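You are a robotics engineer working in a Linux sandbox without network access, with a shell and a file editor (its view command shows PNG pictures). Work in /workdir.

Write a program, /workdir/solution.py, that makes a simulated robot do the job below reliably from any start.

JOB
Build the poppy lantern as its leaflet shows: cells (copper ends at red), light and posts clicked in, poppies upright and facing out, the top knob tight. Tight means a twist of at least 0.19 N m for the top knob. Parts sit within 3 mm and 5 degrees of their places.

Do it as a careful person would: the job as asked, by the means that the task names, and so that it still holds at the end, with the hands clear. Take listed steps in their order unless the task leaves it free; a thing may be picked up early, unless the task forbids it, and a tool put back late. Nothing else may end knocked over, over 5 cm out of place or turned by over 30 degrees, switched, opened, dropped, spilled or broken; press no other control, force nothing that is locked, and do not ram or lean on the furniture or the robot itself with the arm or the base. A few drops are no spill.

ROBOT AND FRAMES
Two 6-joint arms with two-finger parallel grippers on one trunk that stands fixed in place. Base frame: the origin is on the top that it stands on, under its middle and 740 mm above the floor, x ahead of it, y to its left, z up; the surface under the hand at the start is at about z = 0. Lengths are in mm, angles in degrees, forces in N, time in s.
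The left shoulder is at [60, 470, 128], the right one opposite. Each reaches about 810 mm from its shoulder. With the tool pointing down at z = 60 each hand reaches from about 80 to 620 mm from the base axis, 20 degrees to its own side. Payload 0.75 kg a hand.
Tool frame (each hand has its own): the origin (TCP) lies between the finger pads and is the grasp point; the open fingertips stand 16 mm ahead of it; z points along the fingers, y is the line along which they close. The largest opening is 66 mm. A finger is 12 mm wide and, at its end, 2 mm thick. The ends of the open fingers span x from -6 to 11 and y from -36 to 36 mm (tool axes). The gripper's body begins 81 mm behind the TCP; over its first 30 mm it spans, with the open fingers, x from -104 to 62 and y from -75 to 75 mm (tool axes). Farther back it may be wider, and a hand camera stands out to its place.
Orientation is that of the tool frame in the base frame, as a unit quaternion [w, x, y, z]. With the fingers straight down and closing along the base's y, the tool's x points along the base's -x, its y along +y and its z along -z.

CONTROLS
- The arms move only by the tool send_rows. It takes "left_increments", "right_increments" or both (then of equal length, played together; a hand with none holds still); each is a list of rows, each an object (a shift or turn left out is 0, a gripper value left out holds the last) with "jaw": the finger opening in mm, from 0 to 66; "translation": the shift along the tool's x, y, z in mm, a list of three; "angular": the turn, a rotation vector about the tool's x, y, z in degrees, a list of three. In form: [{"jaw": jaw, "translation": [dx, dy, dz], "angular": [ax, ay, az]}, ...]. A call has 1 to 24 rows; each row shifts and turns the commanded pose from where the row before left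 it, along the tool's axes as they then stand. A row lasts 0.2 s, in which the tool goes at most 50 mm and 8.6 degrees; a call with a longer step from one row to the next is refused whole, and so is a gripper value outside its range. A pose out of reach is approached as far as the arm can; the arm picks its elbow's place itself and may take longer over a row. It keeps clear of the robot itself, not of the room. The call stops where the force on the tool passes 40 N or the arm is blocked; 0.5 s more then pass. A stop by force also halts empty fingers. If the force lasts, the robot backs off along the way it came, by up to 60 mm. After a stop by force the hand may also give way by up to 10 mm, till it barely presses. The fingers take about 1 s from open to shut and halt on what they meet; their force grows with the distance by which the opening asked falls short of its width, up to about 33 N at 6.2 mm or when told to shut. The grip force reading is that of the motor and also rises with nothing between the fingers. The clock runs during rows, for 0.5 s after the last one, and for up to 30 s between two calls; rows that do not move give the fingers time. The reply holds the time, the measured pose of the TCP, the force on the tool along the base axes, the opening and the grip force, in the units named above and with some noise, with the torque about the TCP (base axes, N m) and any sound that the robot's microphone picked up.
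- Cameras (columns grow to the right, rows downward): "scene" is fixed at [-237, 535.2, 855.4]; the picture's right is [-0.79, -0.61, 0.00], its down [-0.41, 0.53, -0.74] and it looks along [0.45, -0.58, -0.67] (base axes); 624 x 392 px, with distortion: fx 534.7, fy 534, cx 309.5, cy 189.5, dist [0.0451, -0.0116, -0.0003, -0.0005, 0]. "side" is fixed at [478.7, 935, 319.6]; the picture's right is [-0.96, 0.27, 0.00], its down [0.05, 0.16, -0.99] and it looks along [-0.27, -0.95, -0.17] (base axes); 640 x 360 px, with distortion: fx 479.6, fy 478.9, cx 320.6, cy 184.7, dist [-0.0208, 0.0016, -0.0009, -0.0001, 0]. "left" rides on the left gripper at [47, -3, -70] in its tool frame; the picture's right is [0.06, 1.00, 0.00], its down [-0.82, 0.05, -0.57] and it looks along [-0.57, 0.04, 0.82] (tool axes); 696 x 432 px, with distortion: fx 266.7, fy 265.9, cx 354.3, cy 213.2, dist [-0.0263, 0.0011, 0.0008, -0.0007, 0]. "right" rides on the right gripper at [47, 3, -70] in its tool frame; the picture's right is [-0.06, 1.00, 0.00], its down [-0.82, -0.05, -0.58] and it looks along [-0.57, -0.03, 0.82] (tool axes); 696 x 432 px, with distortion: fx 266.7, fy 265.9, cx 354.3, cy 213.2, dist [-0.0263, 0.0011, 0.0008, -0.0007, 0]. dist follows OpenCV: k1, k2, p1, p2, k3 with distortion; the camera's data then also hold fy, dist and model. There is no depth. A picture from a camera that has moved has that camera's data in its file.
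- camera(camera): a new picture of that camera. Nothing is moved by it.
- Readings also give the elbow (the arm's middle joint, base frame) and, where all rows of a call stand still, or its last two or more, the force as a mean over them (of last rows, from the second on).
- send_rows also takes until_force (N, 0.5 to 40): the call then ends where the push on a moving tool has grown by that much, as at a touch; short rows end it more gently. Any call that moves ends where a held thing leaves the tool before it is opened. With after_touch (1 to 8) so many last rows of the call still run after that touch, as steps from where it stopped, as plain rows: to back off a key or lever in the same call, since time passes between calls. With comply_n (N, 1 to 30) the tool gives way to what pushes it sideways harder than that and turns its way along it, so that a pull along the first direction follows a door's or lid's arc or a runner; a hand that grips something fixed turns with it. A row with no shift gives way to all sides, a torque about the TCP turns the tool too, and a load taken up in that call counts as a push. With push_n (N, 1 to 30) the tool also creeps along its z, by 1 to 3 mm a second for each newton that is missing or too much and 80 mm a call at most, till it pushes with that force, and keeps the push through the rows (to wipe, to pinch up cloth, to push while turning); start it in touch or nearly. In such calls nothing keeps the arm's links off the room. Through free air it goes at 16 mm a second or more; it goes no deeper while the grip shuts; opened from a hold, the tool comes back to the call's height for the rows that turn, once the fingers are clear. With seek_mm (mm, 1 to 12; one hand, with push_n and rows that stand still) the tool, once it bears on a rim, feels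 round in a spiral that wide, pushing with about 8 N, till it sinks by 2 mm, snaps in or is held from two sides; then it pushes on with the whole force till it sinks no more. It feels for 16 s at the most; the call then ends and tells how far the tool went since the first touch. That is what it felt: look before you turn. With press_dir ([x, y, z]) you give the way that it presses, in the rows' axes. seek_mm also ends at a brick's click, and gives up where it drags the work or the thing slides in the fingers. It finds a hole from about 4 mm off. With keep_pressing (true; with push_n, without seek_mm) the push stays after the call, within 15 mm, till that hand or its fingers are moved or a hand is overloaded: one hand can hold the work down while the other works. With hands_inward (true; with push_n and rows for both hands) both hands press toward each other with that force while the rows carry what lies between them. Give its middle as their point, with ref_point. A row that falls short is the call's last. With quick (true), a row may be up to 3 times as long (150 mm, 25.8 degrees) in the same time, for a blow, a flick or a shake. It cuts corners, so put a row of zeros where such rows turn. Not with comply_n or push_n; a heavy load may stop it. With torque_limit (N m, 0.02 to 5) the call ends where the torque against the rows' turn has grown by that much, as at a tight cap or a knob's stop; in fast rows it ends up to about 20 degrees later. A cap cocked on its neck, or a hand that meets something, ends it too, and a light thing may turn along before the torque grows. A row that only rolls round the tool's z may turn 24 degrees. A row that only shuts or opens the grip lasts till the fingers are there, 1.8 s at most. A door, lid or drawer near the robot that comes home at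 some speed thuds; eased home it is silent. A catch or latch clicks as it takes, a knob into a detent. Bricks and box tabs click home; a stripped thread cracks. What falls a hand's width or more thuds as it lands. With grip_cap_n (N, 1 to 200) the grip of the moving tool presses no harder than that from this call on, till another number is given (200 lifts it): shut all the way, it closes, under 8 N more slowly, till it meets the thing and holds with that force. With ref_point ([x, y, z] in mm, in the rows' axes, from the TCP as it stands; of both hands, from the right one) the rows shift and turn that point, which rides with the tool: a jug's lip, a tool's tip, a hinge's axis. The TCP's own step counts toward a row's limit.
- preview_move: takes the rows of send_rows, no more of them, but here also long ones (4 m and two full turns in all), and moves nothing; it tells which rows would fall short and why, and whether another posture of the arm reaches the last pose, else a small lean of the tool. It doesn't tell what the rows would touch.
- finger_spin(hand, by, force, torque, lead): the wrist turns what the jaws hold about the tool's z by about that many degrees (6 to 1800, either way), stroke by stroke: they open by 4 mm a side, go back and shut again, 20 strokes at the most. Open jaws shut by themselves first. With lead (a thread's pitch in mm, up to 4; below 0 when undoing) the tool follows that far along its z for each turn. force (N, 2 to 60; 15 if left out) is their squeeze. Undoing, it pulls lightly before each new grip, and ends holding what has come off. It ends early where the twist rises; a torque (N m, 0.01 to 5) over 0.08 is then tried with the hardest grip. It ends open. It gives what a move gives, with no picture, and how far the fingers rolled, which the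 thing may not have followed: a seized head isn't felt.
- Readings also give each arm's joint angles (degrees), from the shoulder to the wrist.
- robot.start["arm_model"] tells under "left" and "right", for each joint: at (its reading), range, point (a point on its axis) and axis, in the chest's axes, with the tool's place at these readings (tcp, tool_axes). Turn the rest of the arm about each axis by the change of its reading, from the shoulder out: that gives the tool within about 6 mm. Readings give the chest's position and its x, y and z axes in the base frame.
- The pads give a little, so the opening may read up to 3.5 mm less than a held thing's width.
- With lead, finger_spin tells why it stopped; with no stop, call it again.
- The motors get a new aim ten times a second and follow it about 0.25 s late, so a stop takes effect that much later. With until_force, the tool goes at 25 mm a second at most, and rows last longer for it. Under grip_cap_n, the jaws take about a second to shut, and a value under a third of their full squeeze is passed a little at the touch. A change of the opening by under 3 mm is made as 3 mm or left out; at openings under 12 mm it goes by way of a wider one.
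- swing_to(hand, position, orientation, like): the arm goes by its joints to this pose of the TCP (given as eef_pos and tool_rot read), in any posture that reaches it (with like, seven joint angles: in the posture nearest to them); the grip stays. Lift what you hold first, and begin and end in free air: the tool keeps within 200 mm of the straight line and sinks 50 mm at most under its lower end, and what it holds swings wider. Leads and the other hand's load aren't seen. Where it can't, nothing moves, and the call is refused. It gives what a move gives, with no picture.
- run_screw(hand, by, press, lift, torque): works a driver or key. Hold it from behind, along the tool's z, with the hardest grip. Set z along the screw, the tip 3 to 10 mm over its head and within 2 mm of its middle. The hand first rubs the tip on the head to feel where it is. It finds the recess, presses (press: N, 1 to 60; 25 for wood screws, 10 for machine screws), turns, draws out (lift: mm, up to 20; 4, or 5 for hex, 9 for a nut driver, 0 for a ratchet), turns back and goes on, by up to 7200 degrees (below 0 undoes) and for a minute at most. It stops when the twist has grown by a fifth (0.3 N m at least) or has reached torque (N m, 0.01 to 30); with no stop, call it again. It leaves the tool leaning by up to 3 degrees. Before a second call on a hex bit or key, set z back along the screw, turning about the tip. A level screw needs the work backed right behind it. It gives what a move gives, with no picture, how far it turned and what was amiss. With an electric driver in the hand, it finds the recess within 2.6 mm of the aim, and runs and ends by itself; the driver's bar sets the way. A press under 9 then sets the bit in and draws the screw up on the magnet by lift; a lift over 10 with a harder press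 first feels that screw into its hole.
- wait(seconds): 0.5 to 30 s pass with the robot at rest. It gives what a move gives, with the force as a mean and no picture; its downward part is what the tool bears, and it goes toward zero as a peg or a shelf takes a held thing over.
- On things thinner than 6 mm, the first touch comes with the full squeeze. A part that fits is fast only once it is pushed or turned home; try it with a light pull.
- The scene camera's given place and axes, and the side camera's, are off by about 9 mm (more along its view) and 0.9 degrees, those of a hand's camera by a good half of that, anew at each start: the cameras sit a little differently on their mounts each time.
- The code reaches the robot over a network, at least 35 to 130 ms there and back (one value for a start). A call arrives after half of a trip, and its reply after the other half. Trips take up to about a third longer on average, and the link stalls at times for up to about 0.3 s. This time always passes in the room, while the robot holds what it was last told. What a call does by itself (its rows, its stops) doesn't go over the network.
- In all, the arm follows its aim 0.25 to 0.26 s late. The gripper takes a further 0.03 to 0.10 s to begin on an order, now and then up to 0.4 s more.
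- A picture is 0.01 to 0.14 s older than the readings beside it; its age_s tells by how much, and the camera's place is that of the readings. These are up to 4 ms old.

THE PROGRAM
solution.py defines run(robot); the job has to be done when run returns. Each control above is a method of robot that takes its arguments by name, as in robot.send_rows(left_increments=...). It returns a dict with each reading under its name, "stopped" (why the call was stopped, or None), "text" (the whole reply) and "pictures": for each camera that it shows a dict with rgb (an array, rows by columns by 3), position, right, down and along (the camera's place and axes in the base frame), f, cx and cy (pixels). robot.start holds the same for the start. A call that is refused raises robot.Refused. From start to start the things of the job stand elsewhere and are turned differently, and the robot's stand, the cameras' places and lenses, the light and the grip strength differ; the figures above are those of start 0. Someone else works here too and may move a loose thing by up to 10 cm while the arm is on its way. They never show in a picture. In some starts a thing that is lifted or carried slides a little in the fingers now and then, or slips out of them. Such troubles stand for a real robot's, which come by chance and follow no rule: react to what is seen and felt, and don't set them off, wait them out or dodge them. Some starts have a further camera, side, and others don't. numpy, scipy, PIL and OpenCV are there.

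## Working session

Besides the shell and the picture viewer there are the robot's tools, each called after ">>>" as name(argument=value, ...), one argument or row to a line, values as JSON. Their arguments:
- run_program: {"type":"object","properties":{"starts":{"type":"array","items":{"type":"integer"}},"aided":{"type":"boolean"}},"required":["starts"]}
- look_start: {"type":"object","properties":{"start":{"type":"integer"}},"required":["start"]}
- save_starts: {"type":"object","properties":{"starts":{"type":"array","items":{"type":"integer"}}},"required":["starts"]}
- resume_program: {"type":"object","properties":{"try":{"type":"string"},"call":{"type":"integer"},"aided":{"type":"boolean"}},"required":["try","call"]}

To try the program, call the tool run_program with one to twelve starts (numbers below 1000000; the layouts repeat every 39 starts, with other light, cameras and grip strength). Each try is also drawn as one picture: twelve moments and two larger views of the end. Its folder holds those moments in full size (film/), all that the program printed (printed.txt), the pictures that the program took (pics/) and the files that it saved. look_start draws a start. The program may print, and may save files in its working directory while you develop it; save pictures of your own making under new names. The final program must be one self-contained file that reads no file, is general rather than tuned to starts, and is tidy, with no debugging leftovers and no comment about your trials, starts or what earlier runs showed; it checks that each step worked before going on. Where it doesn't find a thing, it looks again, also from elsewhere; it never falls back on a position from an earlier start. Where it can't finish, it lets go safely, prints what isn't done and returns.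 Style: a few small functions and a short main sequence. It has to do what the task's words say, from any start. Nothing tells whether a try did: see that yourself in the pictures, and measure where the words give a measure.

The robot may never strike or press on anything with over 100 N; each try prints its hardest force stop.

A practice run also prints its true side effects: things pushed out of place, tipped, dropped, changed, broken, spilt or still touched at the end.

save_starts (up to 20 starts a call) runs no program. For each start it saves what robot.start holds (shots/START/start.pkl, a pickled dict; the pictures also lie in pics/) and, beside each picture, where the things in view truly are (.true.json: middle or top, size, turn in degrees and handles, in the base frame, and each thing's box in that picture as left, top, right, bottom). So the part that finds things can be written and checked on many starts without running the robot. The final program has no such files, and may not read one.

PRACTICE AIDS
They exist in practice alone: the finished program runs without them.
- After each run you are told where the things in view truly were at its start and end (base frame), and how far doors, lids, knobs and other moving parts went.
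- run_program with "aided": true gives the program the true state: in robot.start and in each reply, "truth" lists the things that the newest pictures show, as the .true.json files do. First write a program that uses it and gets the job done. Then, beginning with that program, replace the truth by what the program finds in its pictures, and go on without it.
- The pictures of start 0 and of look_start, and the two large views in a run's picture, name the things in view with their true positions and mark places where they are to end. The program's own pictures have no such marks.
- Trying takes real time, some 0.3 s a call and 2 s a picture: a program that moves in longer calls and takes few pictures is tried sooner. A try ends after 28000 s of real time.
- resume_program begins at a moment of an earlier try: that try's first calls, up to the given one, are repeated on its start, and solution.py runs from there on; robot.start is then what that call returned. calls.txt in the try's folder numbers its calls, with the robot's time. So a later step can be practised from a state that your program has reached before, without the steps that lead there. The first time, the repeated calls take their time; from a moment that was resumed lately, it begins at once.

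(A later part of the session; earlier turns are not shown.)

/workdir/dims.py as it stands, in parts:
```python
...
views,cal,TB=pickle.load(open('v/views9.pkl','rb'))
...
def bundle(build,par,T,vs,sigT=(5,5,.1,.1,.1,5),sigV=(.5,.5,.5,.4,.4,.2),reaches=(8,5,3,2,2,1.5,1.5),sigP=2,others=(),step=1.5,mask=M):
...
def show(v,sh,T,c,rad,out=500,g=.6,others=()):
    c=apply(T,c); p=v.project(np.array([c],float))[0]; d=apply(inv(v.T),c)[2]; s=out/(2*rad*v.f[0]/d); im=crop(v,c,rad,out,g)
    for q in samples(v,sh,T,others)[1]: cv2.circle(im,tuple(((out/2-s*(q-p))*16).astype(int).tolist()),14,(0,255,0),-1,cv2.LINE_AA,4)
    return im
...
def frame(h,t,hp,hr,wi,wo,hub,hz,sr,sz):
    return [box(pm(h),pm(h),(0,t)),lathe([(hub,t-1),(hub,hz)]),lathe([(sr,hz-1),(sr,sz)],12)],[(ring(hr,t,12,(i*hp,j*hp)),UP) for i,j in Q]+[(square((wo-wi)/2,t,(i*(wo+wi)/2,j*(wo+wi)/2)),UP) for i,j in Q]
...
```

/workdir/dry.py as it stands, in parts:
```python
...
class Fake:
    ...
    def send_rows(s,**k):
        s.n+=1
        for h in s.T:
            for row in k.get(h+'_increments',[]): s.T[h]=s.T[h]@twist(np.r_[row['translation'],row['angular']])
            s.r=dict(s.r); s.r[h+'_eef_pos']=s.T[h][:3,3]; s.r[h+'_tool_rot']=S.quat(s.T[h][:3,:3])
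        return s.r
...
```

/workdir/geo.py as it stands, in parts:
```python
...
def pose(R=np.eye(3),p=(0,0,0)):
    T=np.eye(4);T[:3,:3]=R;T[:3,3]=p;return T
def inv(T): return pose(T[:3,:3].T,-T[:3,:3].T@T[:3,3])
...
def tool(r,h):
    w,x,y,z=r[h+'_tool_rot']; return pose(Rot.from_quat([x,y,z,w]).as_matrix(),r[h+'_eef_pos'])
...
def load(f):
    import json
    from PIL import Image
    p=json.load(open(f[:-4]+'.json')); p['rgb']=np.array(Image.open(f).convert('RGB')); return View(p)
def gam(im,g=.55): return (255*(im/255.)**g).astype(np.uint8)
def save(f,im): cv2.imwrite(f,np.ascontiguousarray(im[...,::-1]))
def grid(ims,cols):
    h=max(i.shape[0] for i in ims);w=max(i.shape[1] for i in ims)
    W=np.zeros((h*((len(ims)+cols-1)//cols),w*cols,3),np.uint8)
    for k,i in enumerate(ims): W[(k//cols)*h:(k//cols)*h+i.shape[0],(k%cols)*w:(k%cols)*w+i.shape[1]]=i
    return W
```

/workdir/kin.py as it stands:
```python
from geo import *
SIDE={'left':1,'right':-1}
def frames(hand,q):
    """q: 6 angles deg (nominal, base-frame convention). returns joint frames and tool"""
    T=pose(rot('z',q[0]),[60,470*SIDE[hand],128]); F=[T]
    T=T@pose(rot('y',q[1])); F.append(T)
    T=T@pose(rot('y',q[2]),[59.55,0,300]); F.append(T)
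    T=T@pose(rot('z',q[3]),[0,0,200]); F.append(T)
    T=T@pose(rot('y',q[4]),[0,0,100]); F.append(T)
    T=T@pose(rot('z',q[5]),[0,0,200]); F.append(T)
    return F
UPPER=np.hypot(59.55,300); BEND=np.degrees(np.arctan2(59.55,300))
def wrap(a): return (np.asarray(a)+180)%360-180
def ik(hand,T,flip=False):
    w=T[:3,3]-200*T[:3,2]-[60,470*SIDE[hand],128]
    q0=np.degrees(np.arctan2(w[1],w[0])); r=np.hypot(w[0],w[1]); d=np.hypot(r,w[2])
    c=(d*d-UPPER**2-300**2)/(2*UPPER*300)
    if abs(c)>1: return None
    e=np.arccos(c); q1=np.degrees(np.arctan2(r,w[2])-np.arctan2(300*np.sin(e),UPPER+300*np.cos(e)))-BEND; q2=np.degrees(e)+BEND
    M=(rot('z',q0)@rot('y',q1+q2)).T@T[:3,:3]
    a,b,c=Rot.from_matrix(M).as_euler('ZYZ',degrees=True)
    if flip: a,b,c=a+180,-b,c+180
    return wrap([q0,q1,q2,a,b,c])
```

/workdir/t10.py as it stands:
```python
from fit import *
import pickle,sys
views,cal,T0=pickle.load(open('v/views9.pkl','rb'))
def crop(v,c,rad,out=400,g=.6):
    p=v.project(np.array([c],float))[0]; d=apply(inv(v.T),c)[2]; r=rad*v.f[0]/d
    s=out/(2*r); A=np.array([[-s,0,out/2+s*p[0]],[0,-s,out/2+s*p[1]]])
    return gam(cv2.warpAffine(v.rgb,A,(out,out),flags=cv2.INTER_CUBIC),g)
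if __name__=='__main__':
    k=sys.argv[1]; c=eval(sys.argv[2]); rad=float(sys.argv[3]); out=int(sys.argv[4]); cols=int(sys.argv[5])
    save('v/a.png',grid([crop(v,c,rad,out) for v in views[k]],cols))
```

View /workdir/v/a.png

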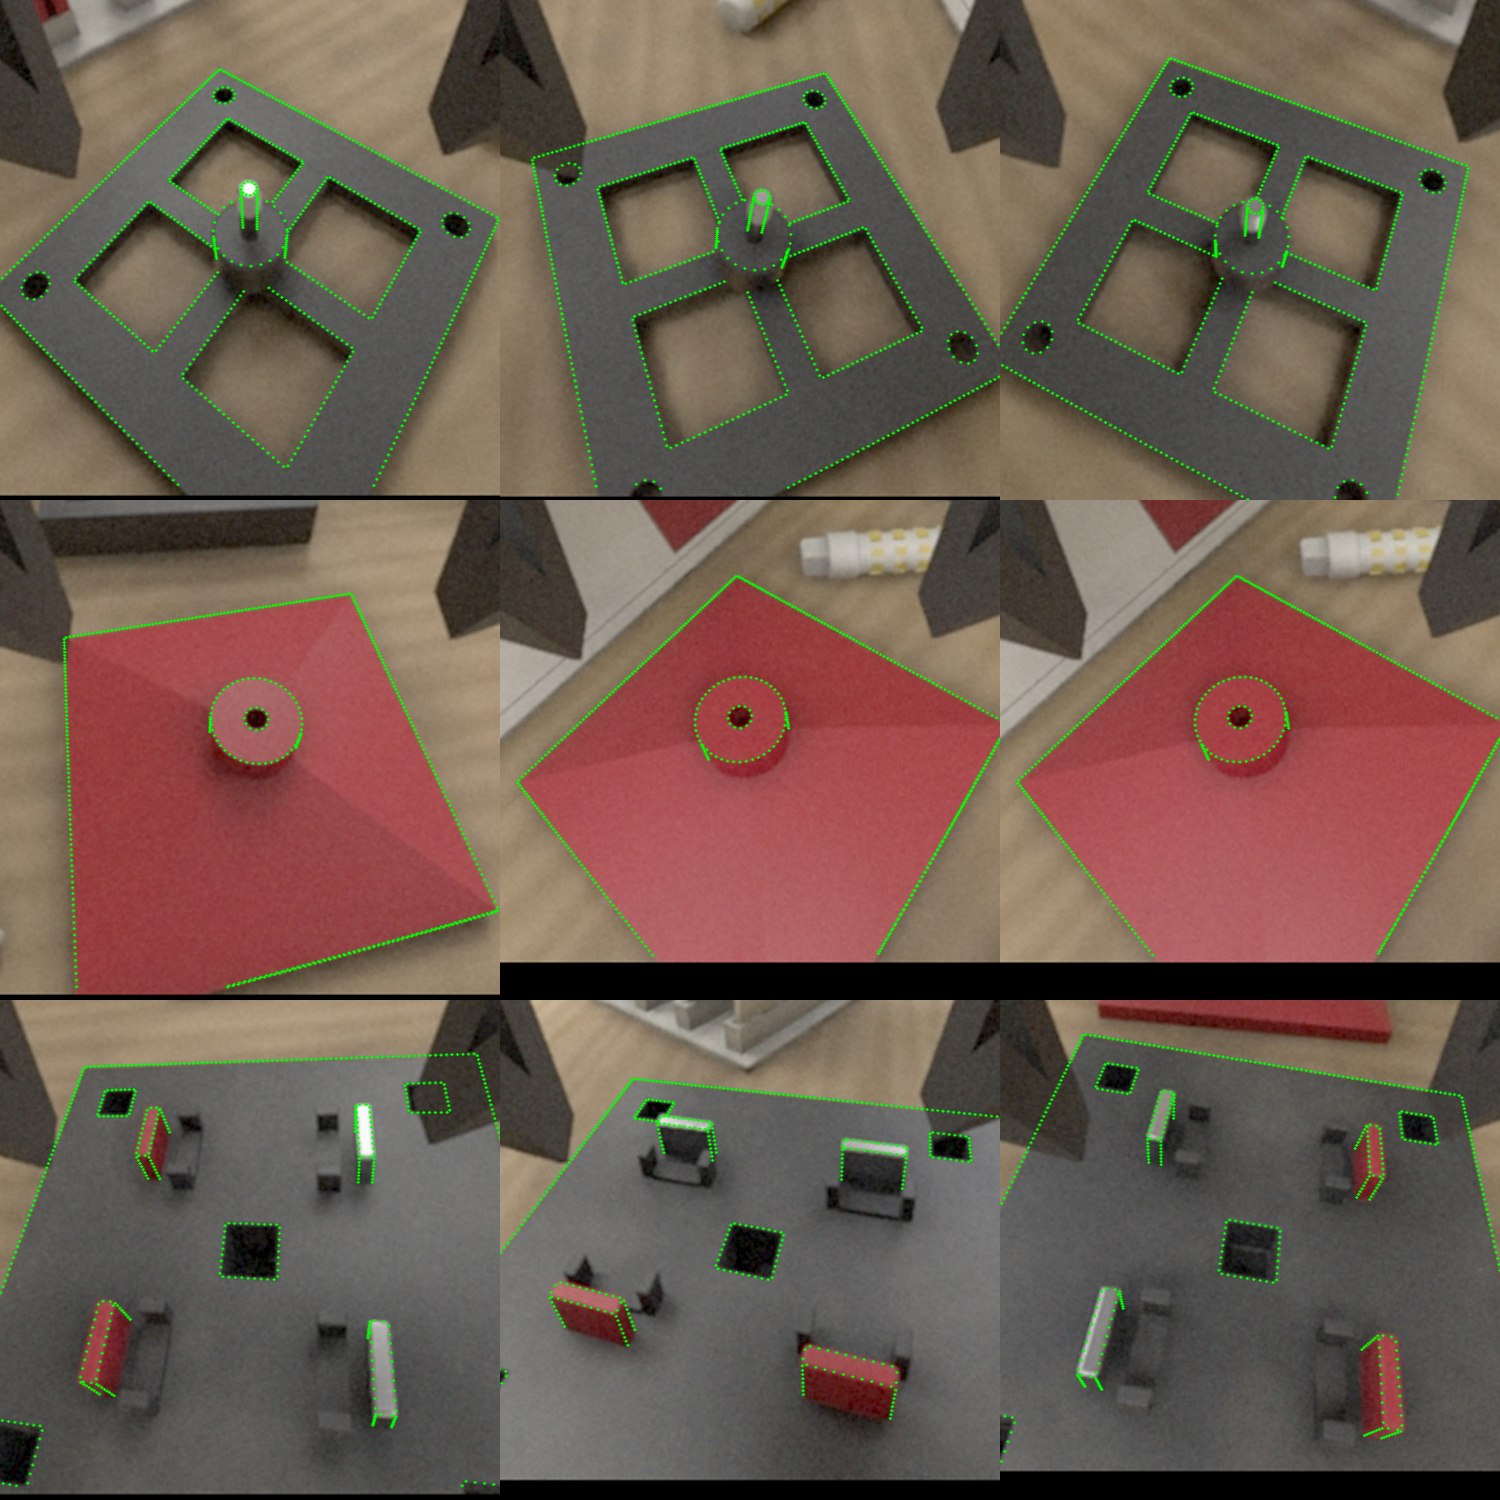

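```bash
cd /workdir
python3 - <<'E'
from t10 import *
A=[gam(v.rgb[::-1,::-1],.4) for v in views['r_fingers']]
print([v.r['right_width'] for v in views['r_fingers']])
save('v/a.png',grid([A[0],A[2],A[3],A[5]],2))
vs=views['l_hand']
save('v/b.png',grid([crop(vs[k],[260,-60,290],130,450,.4) for k in (0,1,2,3,4,6,7,9)],4))
E
```

```text
[66.0, 50.0, 35.0, 20.0, 10.0, 0.0]
```

View /workdir/v/a.png

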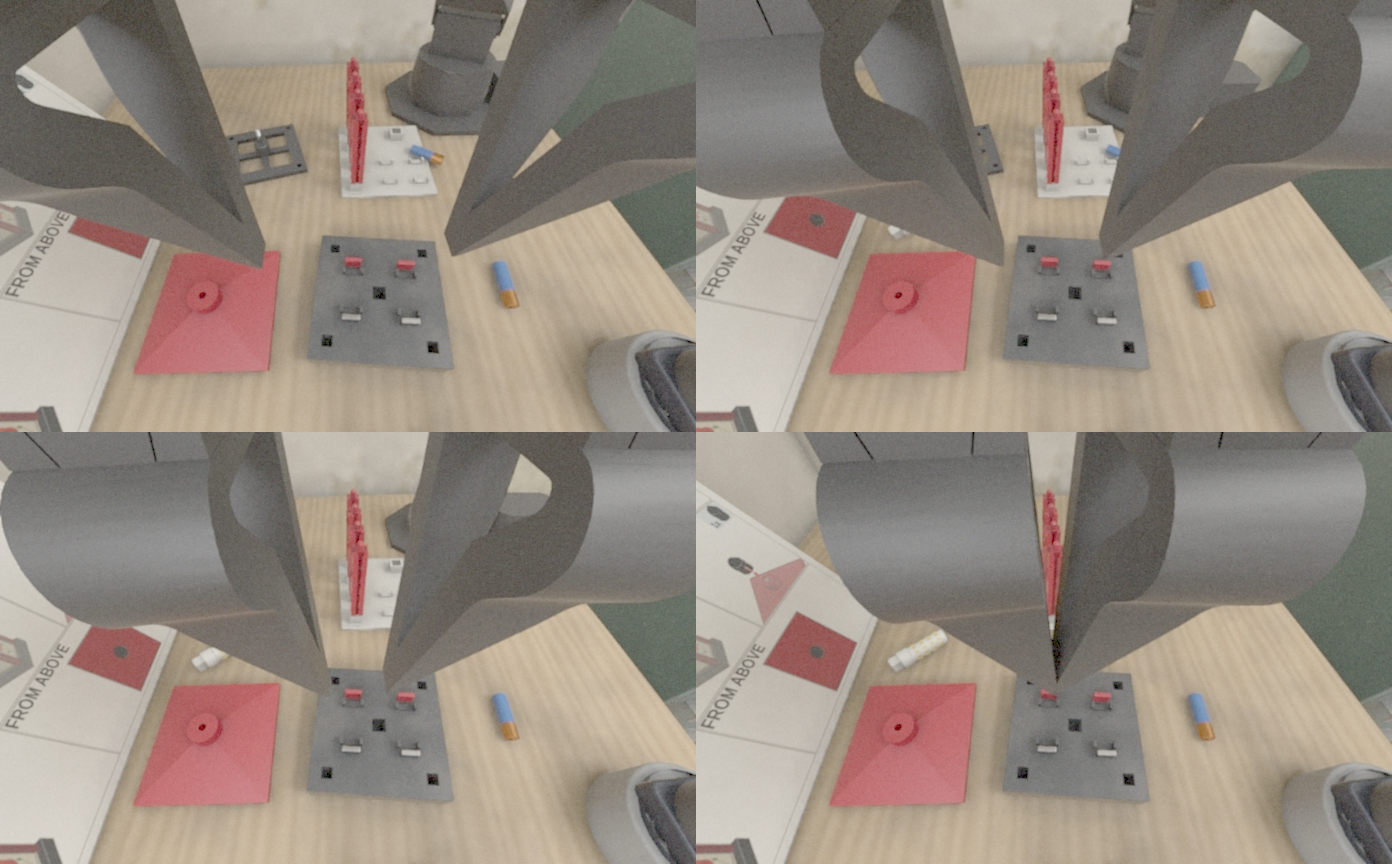

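View /workdir/v/b.png

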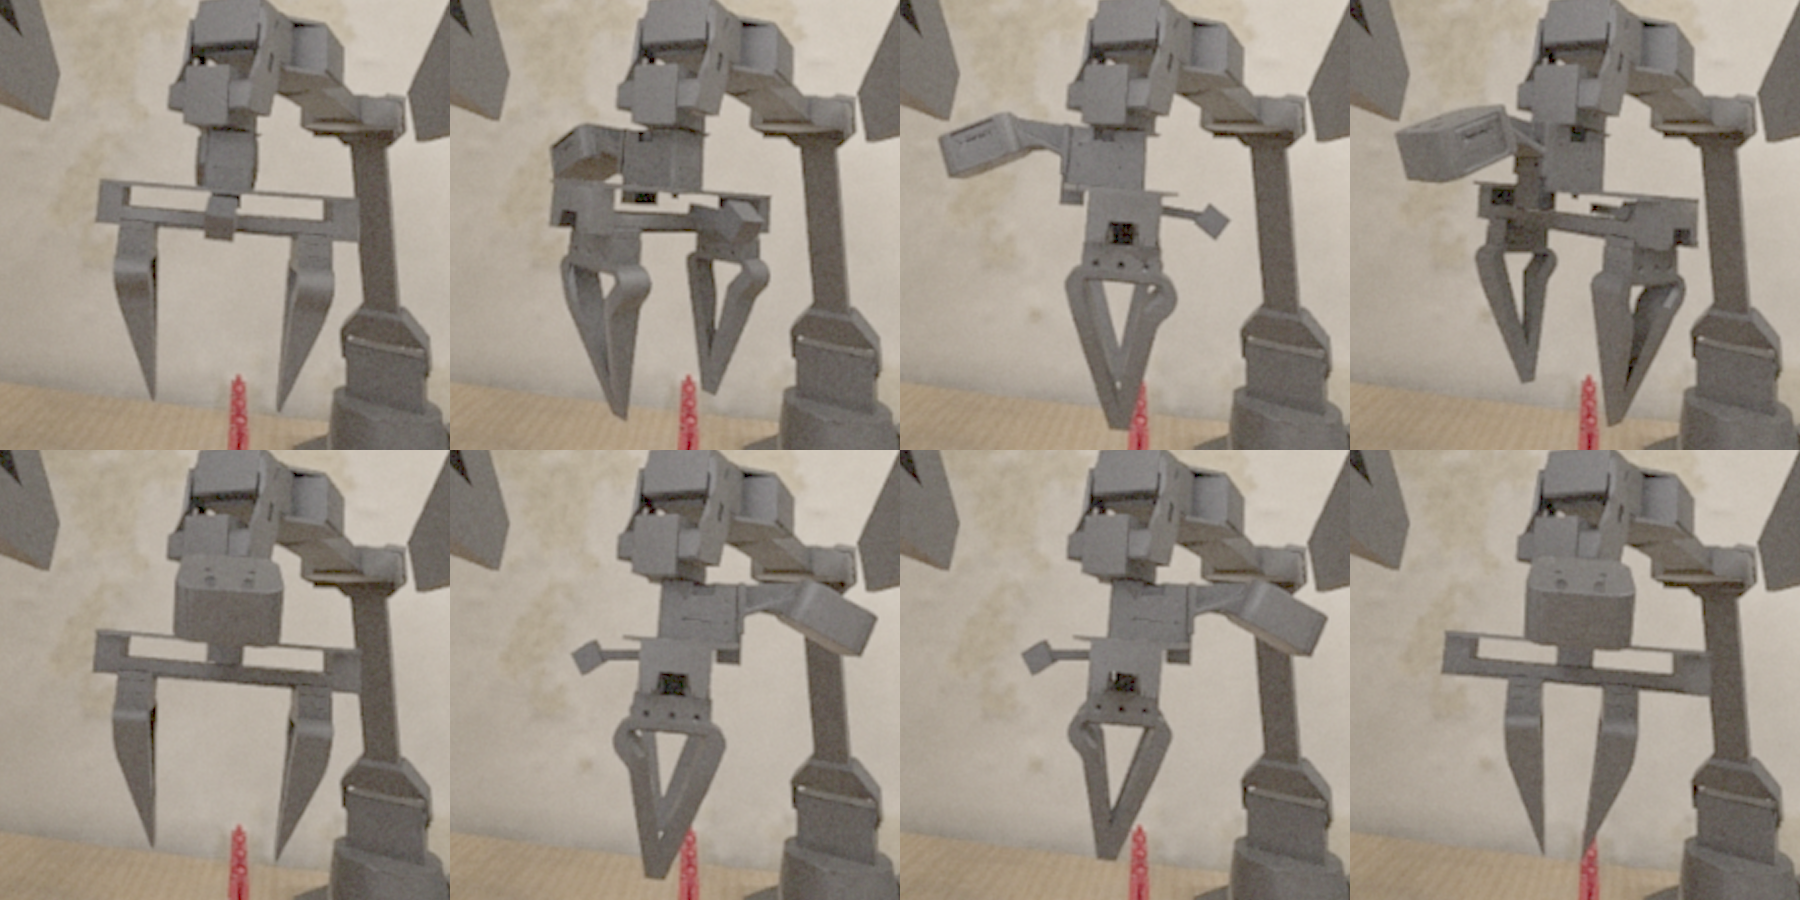

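```bash
cd /workdir && cat > t11.py <<'E'
from dims import *
from kin import *
import copy
def true_tool(r,h): return frames(h,ik(h,tool(r,h))+cal[h][0])[-1]
def fing(s):
    def f(zt,x0,x1,y0,th,xk0,xk1,yk,yi,zk,xr0,xr1,yr):
        P=np.array([[x,y,zt] for x in(x0,x1) for y in(y0,y0+th)]+[[x,y,zk] for x in(xk0,xk1) for y in(yi,yk)]); P[:,1]*=s
        return [P],[]
    return f
A=[]
for s in (1,-1):
    vs=[]
    for v in views['r_fingers'][:5]:
        u=copy.copy(v); u.T=pose(p=[0,-s*v.r['right_width']/2,0])@cal['right'][2]; vs.append(u)
    for k,v in enumerate(views['l_hand']):
        u=copy.copy(v); u.T=inv(true_tool(v.r,'right')@pose(p=[0,s*v.r['right_width']/2,0]))@v.T; vs.append(u)
    par=dict(zt=16,x0=-3,x1=7,y0=0,th=2,xk0=-19,xk1=20,yk=20,yi=2,zk=-35,xr0=0,xr1=0,yr=0)
    sh,Ts=bundle(fing(s),par,pose(),vs[5:],sigT=(.01,)*6,sigV=(1,1,1,.3,.3,.3),mask=None,sigP=3,reaches=(6,4,3,2,2))
    A+=[show(vs[5+k],sh,Ts[k],[0,0,-20],55,400,.4) for k in (0,2,4,5)]
    A+=[show(vs[k],sh,pose(),[0,0,-5],35,400,.4) for k in (0,1,2,3)]
save('v/a.png',grid(A,4))
E
python3 t11.py
```

```text
score 0.40 zt=14.39(0.40) x0=-0.75(0.47) x1=9.40(0.46) y0=-0.04(0.41) th=1.80(0.40) xk0=-20.32(0.50) xk1=19.12(0.49) yk=24.77(0.46) yi=5.17(0.43) zk=-37.18(0.34) xr0=0.00(3.00) xr1=0.00(3.00) yr=0.00(3.00) pose [ 0.  0. -0.  0. -0.  0.] views [1.18 1.26 0.49 0.1  0.09 0.15]
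score 0.41 zt=14.54(0.39) x0=-2.14(0.44) x1=8.10(0.48) y0=-0.44(0.41) th=1.65(0.41) xk0=-21.13(0.48) xk1=18.22(0.49) yk=23.98(0.48) yi=4.66(0.44) zk=-36.45(0.34) xr0=-0.00(3.00) xr1=-0.00(3.00) yr=-0.00(3.00) pose [-0. -0. -0. -0.  0.  0.] views [1.35 0.97 0.8  0.11 0.05 0.15]
```

View /workdir/v/a.png

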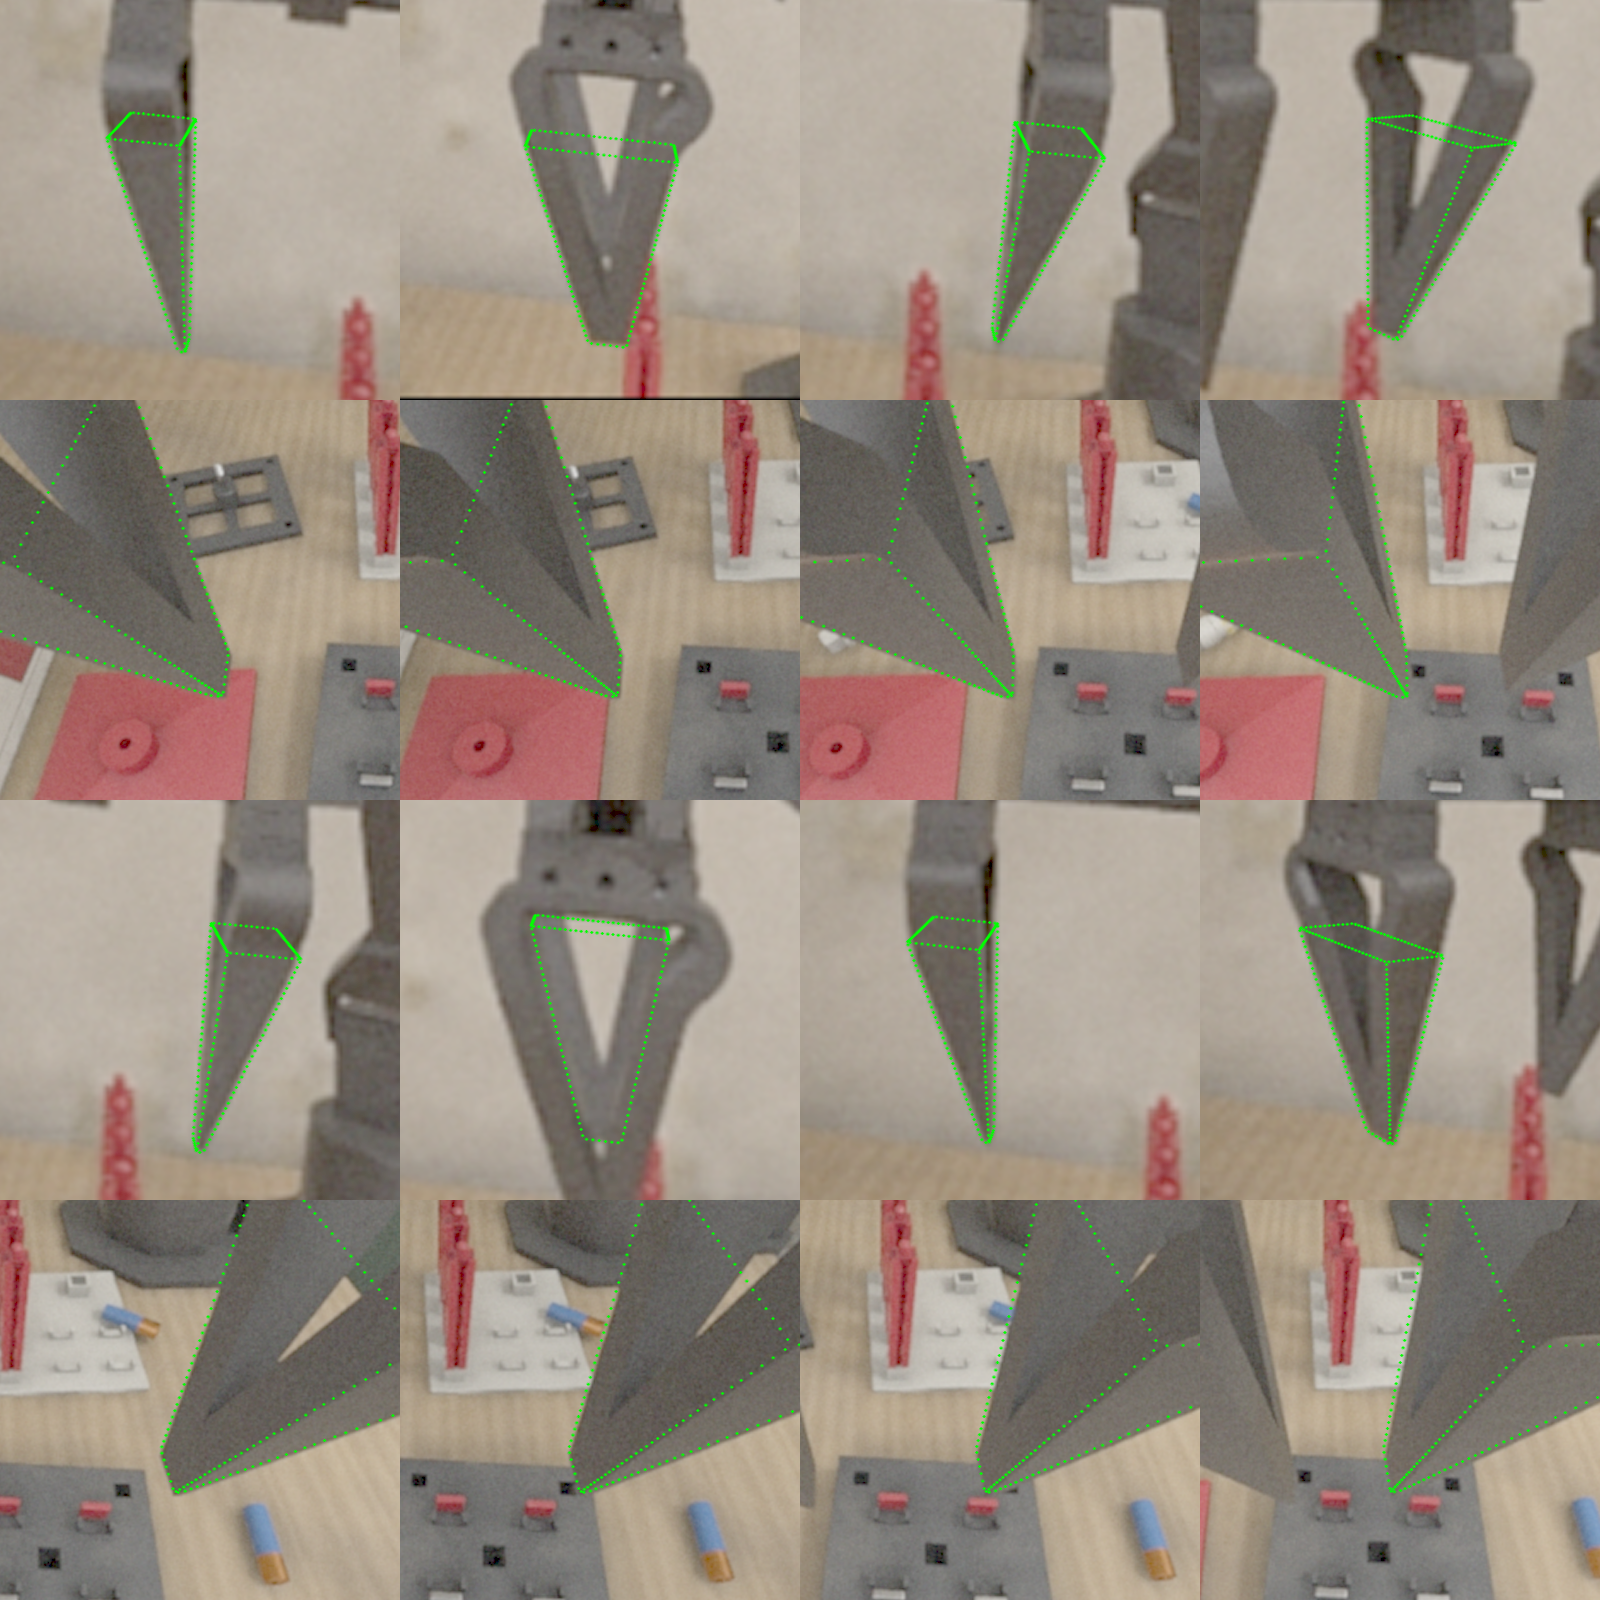

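```bash
cd /workdir
python3 - <<'E'
from geo import *
A=[cv2.resize(load(f'shots/{k}/pics/000_scene.png').rgb[60:392,90:560],None,fx=.6,fy=.6,interpolation=cv2.INTER_AREA) for k in range(36)]
save('v/a.png',grid(A,6))
E
```

```text
(no output)
```

View /workdir/v/a.png

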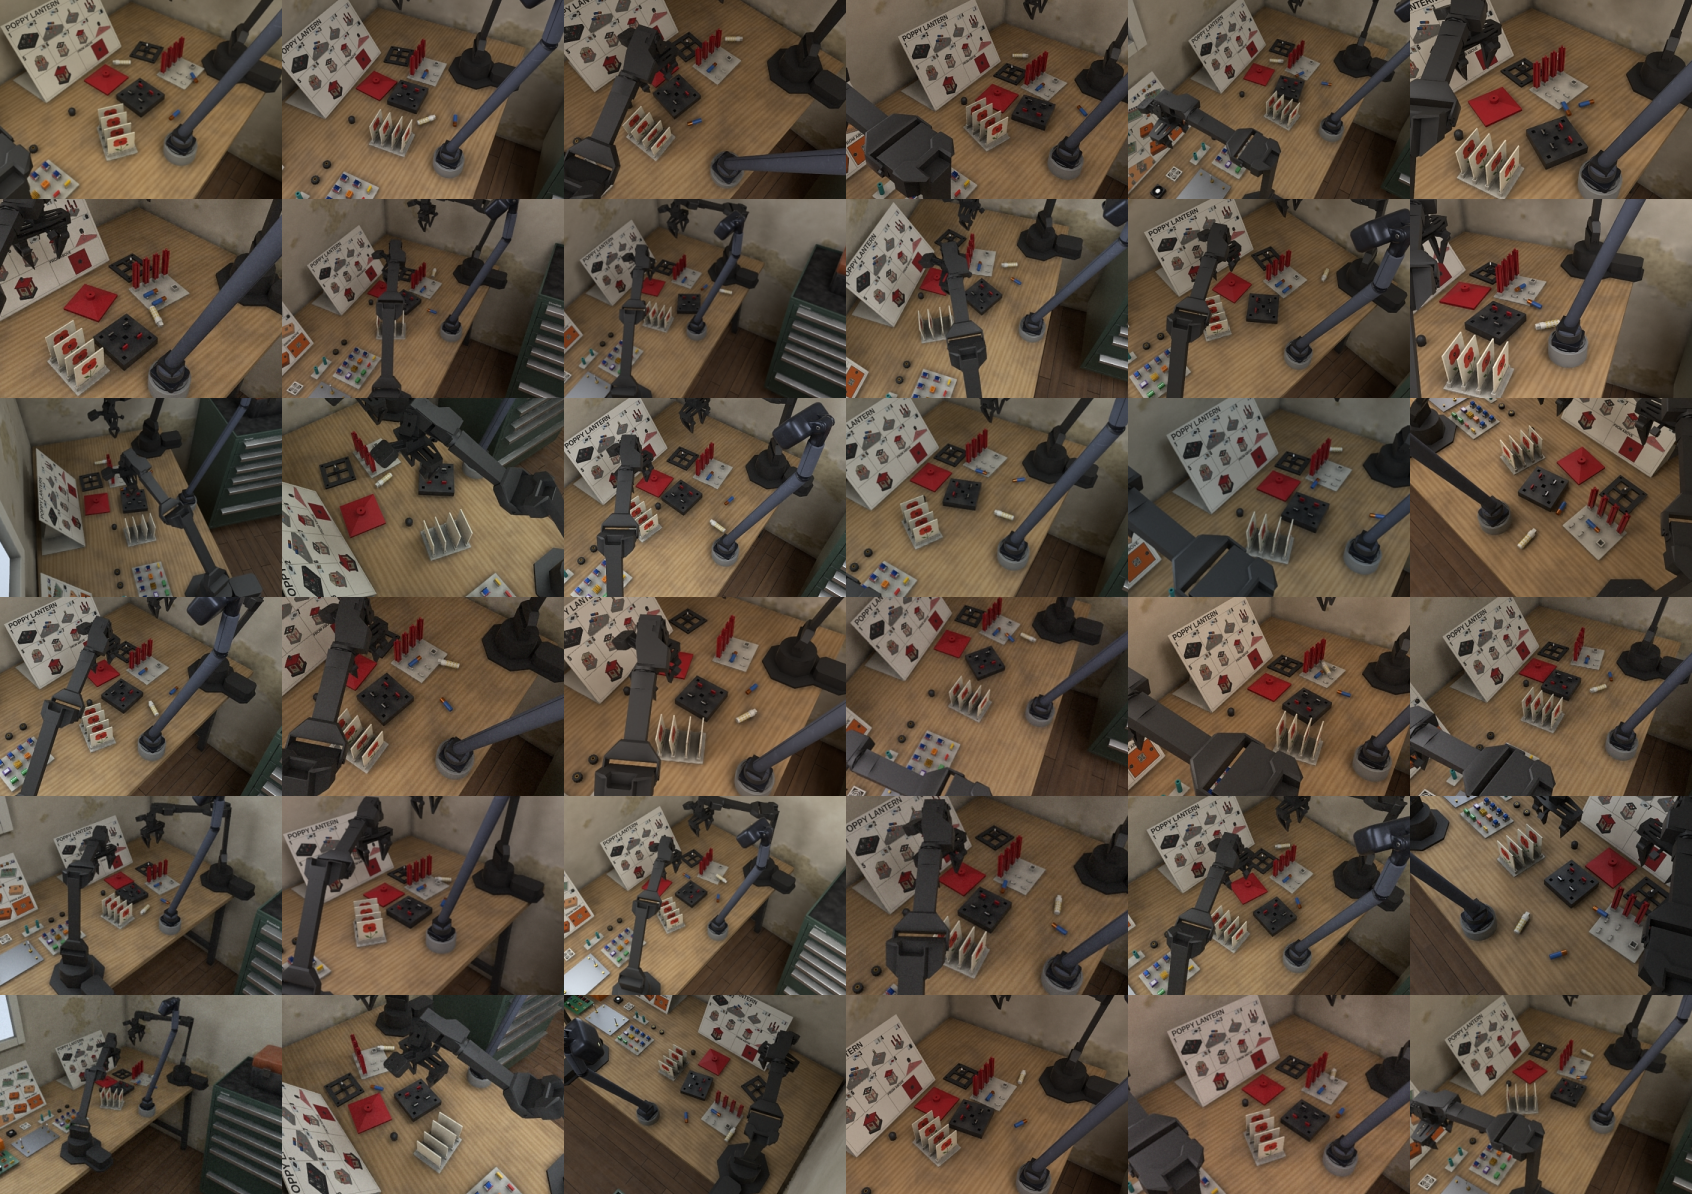

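```bash
cd /workdir && cat > t12.py <<'E'
import json,glob,pickle,numpy as np
from kin import *
def things(k):
    out=[]
    for f in sorted(glob.glob(f'shots/{k}/pics/*.true.json')):
        for t in json.load(open(f))['things']:
            if not any(u['name']==t['name'] and u.get('centre')==t.get('centre') for u in out): out.append(t)
    return out
if __name__=='__main__':
  for k in range(39):
    T=things(k); s=pickle.load(open(f'shots/{k}/start.pkl','rb'))
    g=lambda n:' '.join('(%d,%d|%d)'%(*t['centre'][:2],t['yaw']) for t in T if n in t['name'] and 'centre' in t)
    print(k,'leaf',g('leaflet'),'B',g('lantern base'),'F',g('top frame'),'K',g('top knob'),'C',g('lantern cell'),'S',g('light stick'),'L',np.round(s['left_eef_pos']).astype(int),'R',np.round(s['right_eef_pos']).astype(int))
  print({t['name'] for k in range(39) for t in things(k)})
E
python3 t12.py
```

```text
0 leaf  B (229,-102|-97) F (373,-337|-166) K (374,98|141) C (90,-111|85) (129,-312|145) S (408,-213|-140) L [397 470 290] R [ 281 -365  296]
1 leaf  B (248,-205|-88) F (396,-416|-80) K (386,-14|-117) C (40,-177|107) (238,-348|-87) S (137,-133|48) L [395 470 203] R [ 347 -374  324]
2 leaf  B (299,-68|-94) F (442,-260|-94) K (397,76|-146) C (184,-43|64) (293,-247|-87) S (330,-421|43) L [288  10 217] R [ 294 -297  342]
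3 leaf  B (190,-141|101) F (391,-300|-86) K (430,-33|-107) C (58,-264|-33) (243,-282|-93) S (433,-436|36) L [396 471 270] R [ 346 -371  276]
4 leaf  B (265,-119|-78) F (443,-377|96) K (441,27|-46) C (126,-249|-162) (266,-235|65) S (415,-263|25) L [396 471 255] R [ 398 -419  260]
5 leaf  B (157,-31|-113) F (438,-201|-97) K (374,126|167) C (182,-215|-117) (212,-151|151) S (404,-367|-71) L [348  58 219] R [ 400 -379  266]
6 leaf  B (165,-10|180) F (393,-248|-93) K (303,108|134) C (201,-186|-99) (244,-193|-99) S (167,-136|-142) L [344  78 248] R [ 319 -271  305]
7 leaf  B (290,-79|-102) F (413,-293|99) K (446,0|113) C (140,-89|0) (248,-211|-93) S (260,-376|103) L [288   9 219] R [ 323 -397  290]
8 leaf  B (124,-138|-61) F (401,-332|93) K (343,-23|160) C (114,-293|77) (240,-285|-87) S (-8,-322|-164) L [288  -6 219] R [ 280 -310  323]
9 leaf  B (234,-90|-118) F (477,-361|162) K (482,-18|-176) C (115,-216|-20) (292,-241|-82) S (165,-293|-157) L [287  21 219] R [ 347 -300  221]
10 leaf  B (237,-47|42) F (435,-261|-101) K (435,106|-47) C (239,-190|-90) (282,-190|-90) S (184,-375|-68) L [349  50 219] R [ 432 -381  221]
11 leaf (575,-56|-90) B (224,-31|-101) F (382,-285|-103) K (373,108|164) C (157,-155|-8) (233,-215|79) S (84,-77|-140) L [349  50 218] R [ 353 -322  300]
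12 leaf  B (251,-75|-96) F (442,-266|-88) K (378,51|-153) C (120,-248|-141) (275,-171|3) S (364,-393|1) L [288   0 218] R [ 292 -357  247]
13 leaf  B (156,-38|52) F (431,-280|-103) K (331,43|-52) C (193,-231|166) (274,-222|-91) S (311,-147|-168) L [286  36 269] R [ 294 -196  283]
14 leaf  B (286,-108|-93) F (429,-298|5) K (340,-14|2) C (117,-214|82) (257,-275|-85) S (87,-81|176) L [349  44 219] R [ 325 -262  286]
15 leaf  B (279,-141|19) F (450,-320|-90) K (397,-45|94) C (130,-324|42) (279,-285|-175) S (99,-132|-173) L [396 471 240] R [ 276 -366  246]
16 leaf  B (222,-64|-84) F (398,-280|-84) K (402,65|-132) C (19,-191|24) (263,-214|-91) S (302,-450|-146) L [396 470 286] R [ 289 -393  293]
17 leaf  B (186,-28|104) F (357,-230|-92) K (345,192|-144) C (173,-120|-167) (192,-234|-91) S (25,-118|-175) L [286  36 268] R [ 313 -277  318]
18 leaf  B (250,-97|-176) F (442,-312|-88) K (318,23|-55) C (119,-276|-87) (285,-261|-90) S (115,-140|156) L [289  -7 218] R [ 309 -387  262]
19 leaf  B (271,-31|-98) F (447,-198|-174) K (438,92|-105) C (114,-133|-18) (285,-199|-102) S (194,-263|0) L [288   4 218] R [ 312 -278  298]
20 leaf  B (259,-164|-94) F (514,-483|-102) K (486,-63|39) C (138,-287|75) (255,-383|-83) S (106,-180|61) L [289  -7 217] R [ 322 -437  246]
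21 leaf  B (273,-133|139) F (444,-368|89) K (404,82|-49) C (227,-308|-24) (291,-315|-100) S (152,-343|-12) L [395 470 203] R [ 272 -379  351]
22 leaf  B (262,-126|80) F (451,-316|-94) K (472,39|-78) C (180,-268|1) (302,-316|-98) S (294,-368|136) L [396 470 280] R [ 331 -383  285]
23 leaf  B (308,-170|91) F (450,-370|-90) K (441,-110|15) C (151,-321|119) (280,-371|-79) S (169,-224|-125) L [395 470 203] R [ 361 -465  323]
24 leaf  B (292,-25|-94) F (411,-262|-92) K (404,78|-175) C (138,-115|-170) (255,-181|-95) S (159,8|-74) L [333 116 219] R [ 349 -229  220]
25 leaf  B (185,-42|91) F (401,-238|-92) K (350,52|-63) C (133,-186|-68) (258,-194|-94) S (234,-309|-128) L [287  16 219] R [ 269 -230  336]
26 leaf  B (252,-85|180) F (436,-299|-99) K (415,163|-51) C (127,-160|125) (365,-169|2) S (198,-278|-97) L [288   3 218] R [ 327 -261  294]
27 leaf  B (298,-69|-87) F (490,-398|-8) K (488,89|-167) C (78,-147|-8) (305,-188|110) S (123,-228|112) L [351  32 218] R [ 357 -394  289]
28 leaf  B (179,-71|-7) F (428,-249|-87) K (458,29|142) C (156,-188|149) (272,-246|-87) S (424,-380|-123) L [288  19 218] R [ 306 -285  286]
29 leaf  B (301,-76|0) F (450,-270|-90) K (427,34|-164) C (108,-221|-23) (294,-207|95) S (96,-80|-159) L [288   4 219] R [ 355 -285  245]
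30 leaf  B (284,-83|-88) F (422,-248|87) K (380,16|50) C (135,-242|38) (252,-211|79) S (215,-356|-90) L [288   0 217] R [ 350 -327  255]
31 leaf  B (261,-60|-92) F (450,-270|-90) K (409,6|-153) C (104,-155|3) (349,-198|-54) S (210,-348|148) L [289  -3 217] R [ 296 -295  315]
32 leaf  B (255,-83|-74) F (421,-322|161) K (403,53|78) C (94,-145|-138) (192,-239|-89) S (146,-350|-177) L [396 469 281] R [ 360 -371  287]
33 leaf  B (285,-114|8) F (442,-289|-92) K (477,87|38) C (128,-188|-118) (282,-240|-90) S (225,-404|100) L [397 471 295] R [ 350 -445  302]
34 leaf  B (176,-49|94) F (400,-246|-83) K (383,47|169) C (110,-168|99) (225,-210|-81) S (249,-321|-125) L [397 470 292] R [ 334 -384  298]
35 leaf  B (195,-83|2) F (449,-292|-88) K (464,2|71) C (185,-202|35) (244,-225|-85) S (235,-384|170) L [395 471 203] R [ 308 -323  333]
36 leaf  B (283,-99|-88) F (412,-303|-85) K (401,117|-2) C (173,-186|29) (249,-282|-110) S (140,-33|51) L [289   3 218] R [ 315 -275  272]
37 leaf  B (187,-80|-163) F (467,-369|15) K (475,49|144) C (78,-105|-107) (170,-276|94) S (103,-246|-101) L [395 469 203] R [ 377 -392  304]
38 leaf  B (201,-197|-85) F (400,-370|-90) K (327,-90|-20) C (76,-202|-71) (126,-320|94) S (321,-350|-22) L [395 471 203] R [ 324 -471  323]
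{'grooved post', 'light stick', 'lantern cell', 'top frame', 'lantern base', 'parts stand', 'panel rack', 'fan guard', 'spacer sleeve', 'poppy pane', 'lantern roof', 'top knob', 'lantern leaflet'}
```

```bash
cd /workdir && mkdir -p src && cat > src/a_math.py <<'E'
"""Builds the poppy lantern: cells, light stick, posts, panes, top frame, roof and knob.

Lengths are in mm, angles in degrees, poses are 4x4 matrices in the base frame.
"""
import itertools

import cv2
import numpy as np
from scipy import ndimage
from scipy.optimize import least_squares
from scipy.spatial import ConvexHull
from scipy.spatial.transform import Rotation

norm = np.linalg.norm


class Trouble(Exception):
    """A step did not work."""


# ---------------------------------------------------------------- poses

def shift(x=0., y=0., z=0.):
    T = np.eye(4)
    T[:3, 3] = x, y, z
    return T


def turn(axis, angle):
    i, j = {'x': (1, 2), 'y': (2, 0), 'z': (0, 1)}[axis]
    c, s = np.cos(np.radians(angle)), np.sin(np.radians(angle))
    T = np.eye(4)
    T[i, i], T[i, j], T[j, i], T[j, j] = c, -s, s, c
    return T


def pose(R, p):
    T = np.eye(4)
    T[:3, :3], T[:3, 3] = R, p
    return T


def inv(T):
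    return pose(T[:3, :3].T, -T[:3, :3].T @ T[:3, 3])


def apply(T, points):
    return np.asarray(points, float) @ T[:3, :3].T + T[:3, 3]


def twist(v):
    """The pose of a shift and a rotation vector."""
    return pose(cv2.Rodrigues(np.radians(v[3:]))[0], v[:3])


def untwist(T):
    return np.r_[T[:3, 3], Rotation.from_matrix(T[:3, :3]).as_rotvec(degrees=True)]


def wrap(angle, period=360):
    return (angle + period / 2) % period - period / 2


def heading(v):
    return np.degrees(np.arctan2(v[1], v[0]))


DOWN = turn('y', 180)
UP = np.array([0., 0., 1.])


E
cat > src/b_arm.py <<'E'
# ---------------------------------------------------------------- arms

SHOULDER = {'left': np.array([60., 470., 128.]), 'right': np.array([60., -470., 128.])}
MOUNT = {'left': twist([47.4, -3.2, -69.7, -28.06, -26.4, 83.64]),
         'right': twist([47.3, 2.8, -69.2, -26.84, -28.53, 90.22])}
LOWEST = np.array([-165, -98, 8, -165, 15, -168])
HIGHEST = np.array([165, 66, 172, 165, 122, 168])
UPPER_ARM, FOREARM, HAND = np.hypot(59.55, 300), 300, 200
KINK = heading([300, 59.55])


def links(hand, q):
    """The frames of the upper arm, the forearm and the tool."""
    upper = shift(*SHOULDER[hand]) @ turn('z', q[0]) @ turn('y', q[1])
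    fore = upper @ shift(59.55, 0, 300) @ turn('y', q[2]) @ turn('z', q[3])
    return upper, fore, fore @ shift(z=FOREARM) @ turn('y', q[4]) @ shift(z=HAND) @ turn('z', q[5])


def forward(hand, q):
    return links(hand, q)[2]


def inverse(hand, T):
    """The joint angles for a tool pose, elbow up and wrist bent down; None out of reach."""
    w = T[:3, 3] - HAND * T[:3, 2] - SHOULDER[hand]
    c = (w @ w - UPPER_ARM ** 2 - FOREARM ** 2) / (2 * UPPER_ARM * FOREARM)
    if abs(c) > 1:
        return None
    s = np.sqrt(1 - c * c)
    waist, elbow = heading(w), heading([c, s]) + KINK
    shoulder = heading([w[2], norm(w[:2])]) - heading([UPPER_ARM + FOREARM * c, FOREARM * s]) - KINK
    M = (turn('y', -shoulder - elbow) @ turn('z', -waist) @ T)[:3, :3]
    wrist = heading(M[:2, 2]), heading([M[2, 2], norm(M[:2, 2])]), heading([-M[2, 0], M[2, 1]])
    return np.array([waist, shoulder, elbow, *wrist])


def sag(q):
    """How far the soft joints hang below their aim."""
    reach = 300 * np.sin(np.radians(q[1] + q[2])) + UPPER_ARM * np.sin(np.radians(q[1] + KINK))
    return np.array([0, .0022 * reach, .5, 0, 0, 0])


E
cat > src/x1.py <<'E'
import pickle
class Arm:
    def __init__(self, robot, hand):
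        self.robot, self.hand = robot, hand
        self.offsets, self.mount = np.zeros(6), MOUNT[hand]
        self.read(robot.start)
        self.aim = self.q - sag(self.q)

    def read(self, reply):
        self.reply = reply
        w, x, y, z = reply[self.hand + '_tool_rot']
        T = pose(Rotation.from_quat([x, y, z, w]).as_matrix(), reply[self.hand + '_eef_pos'])
        self.q, self.width = inverse(self.hand, T), reply[self.hand + '_width']

    def swing(self, aim):
        T = forward(self.hand, aim)
        x, y, z, w = Rotation.from_matrix(T[:3, :3]).as_quat()
        self.read(self.robot.swing_to(hand=self.hand, position=T[:3, 3].tolist(), orientation=[float(v) for v in (w, x, y, z)]))
        self.aim = aim

    def send(self, aims, **options):
        rows = []
        for aim in aims:
            d = untwist(inv(forward(self.hand, self.aim)) @ forward(self.hand, aim))
            rows.append({'translation': d[:3].tolist(), 'angular': d[3:].tolist()})
            self.aim = aim
        for i in range(0, len(rows), 24):
            self.read(self.robot.send_rows(**{self.hand + '_increments': rows[i:i + 24]}, **options))
            if self.reply['stopped']: print('stopped', self.reply['stopped'])

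    def glide(self, aim, n=None):
        n = n or int(max(norm(forward(self.hand, aim)[:3, 3] - forward(self.hand, self.aim)[:3, 3]) / 20, np.abs(aim - self.aim).sum() / 5)) + 2
        a = self.aim
        self.send([a + (aim - a) * (1 - np.cos(np.pi * (i + 1) / n)) / 2 for i in range(n)])

def run(robot):
    np.set_printoptions(suppress=True, linewidth=200, precision=2)
    L, R = Arm(robot, 'left'), Arm(robot, 'right'); rng = np.random.default_rng(0)
    L.glide(inverse('left', shift(300, 380, 300) @ DOWN))
    print(R.reply['right_tool_rot'], R.reply['right_eef_pos'])
    t = R.reply['time_s']
    R.swing(R.aim + [0, -1, 0, 0, 0, 0]); print('swing', R.q - R.aim, sag(R.q), R.reply['time_s'] - t, R.reply['text'])
    for k in range(3):
        R.swing(R.aim + 0); print('swing0', R.q - R.aim)
    for k in range(10):
        T = shift(rng.uniform(180, 330), rng.uniform(-250, -60), rng.uniform(190, 230)) @ turn('z', rng.uniform(-90, 90)) @ DOWN
        goal = inverse('right', T); tip = lambda q: apply(forward('right', q), [0, 0, 100]) - apply(T, [0, 0, 100])
        d = goal - inverse('right', shift(z=10) @ T); s = np.where(np.abs(d) > .05, np.sign(d), 1)
        print('goal', goal, 'd', d)
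        R.glide(goal - sag(goal) - 3 * d - s * 1.6); print('  far ', R.q - R.aim)
        if k % 2: R.swing(R.aim); print('  sync', R.q - R.aim)
        R.glide(goal - sag(goal) - d + s * 0, 6); print('  hover', R.q - R.aim, 'left', (goal - R.q) * s)
        for f in (.6, .7, 1, 1):
            step = np.maximum((goal - R.q) * s, 0) * s * f
            R.glide(R.aim + step, 4); print('  step', R.q - R.aim, 'left', (goal - R.q) * s, 'tip', tip(R.q))
        R.read(robot.wait(seconds=3)); print('  wait', R.q - R.aim, 'tip', tip(R.q))
        for j in range(2):
            R.glide(R.aim + d * .3, 3); print('  down', R.q - R.aim, 'tip', tip(R.q))
E
cat src/a_math.py src/b_arm.py src/x1.py > solution.py && python3 - <<'E'
import solution as S, kin, numpy as np
q=np.array([30,-10,90,20,70,-100.]); print(abs(S.forward('right',q)-kin.frames('right',q)[-1]).max(), S.inverse('right',S.forward('right',q)))
E
```

```text
1.1368683772161603e-13 [  30.  -10.   90.   20.   70. -100.]
```

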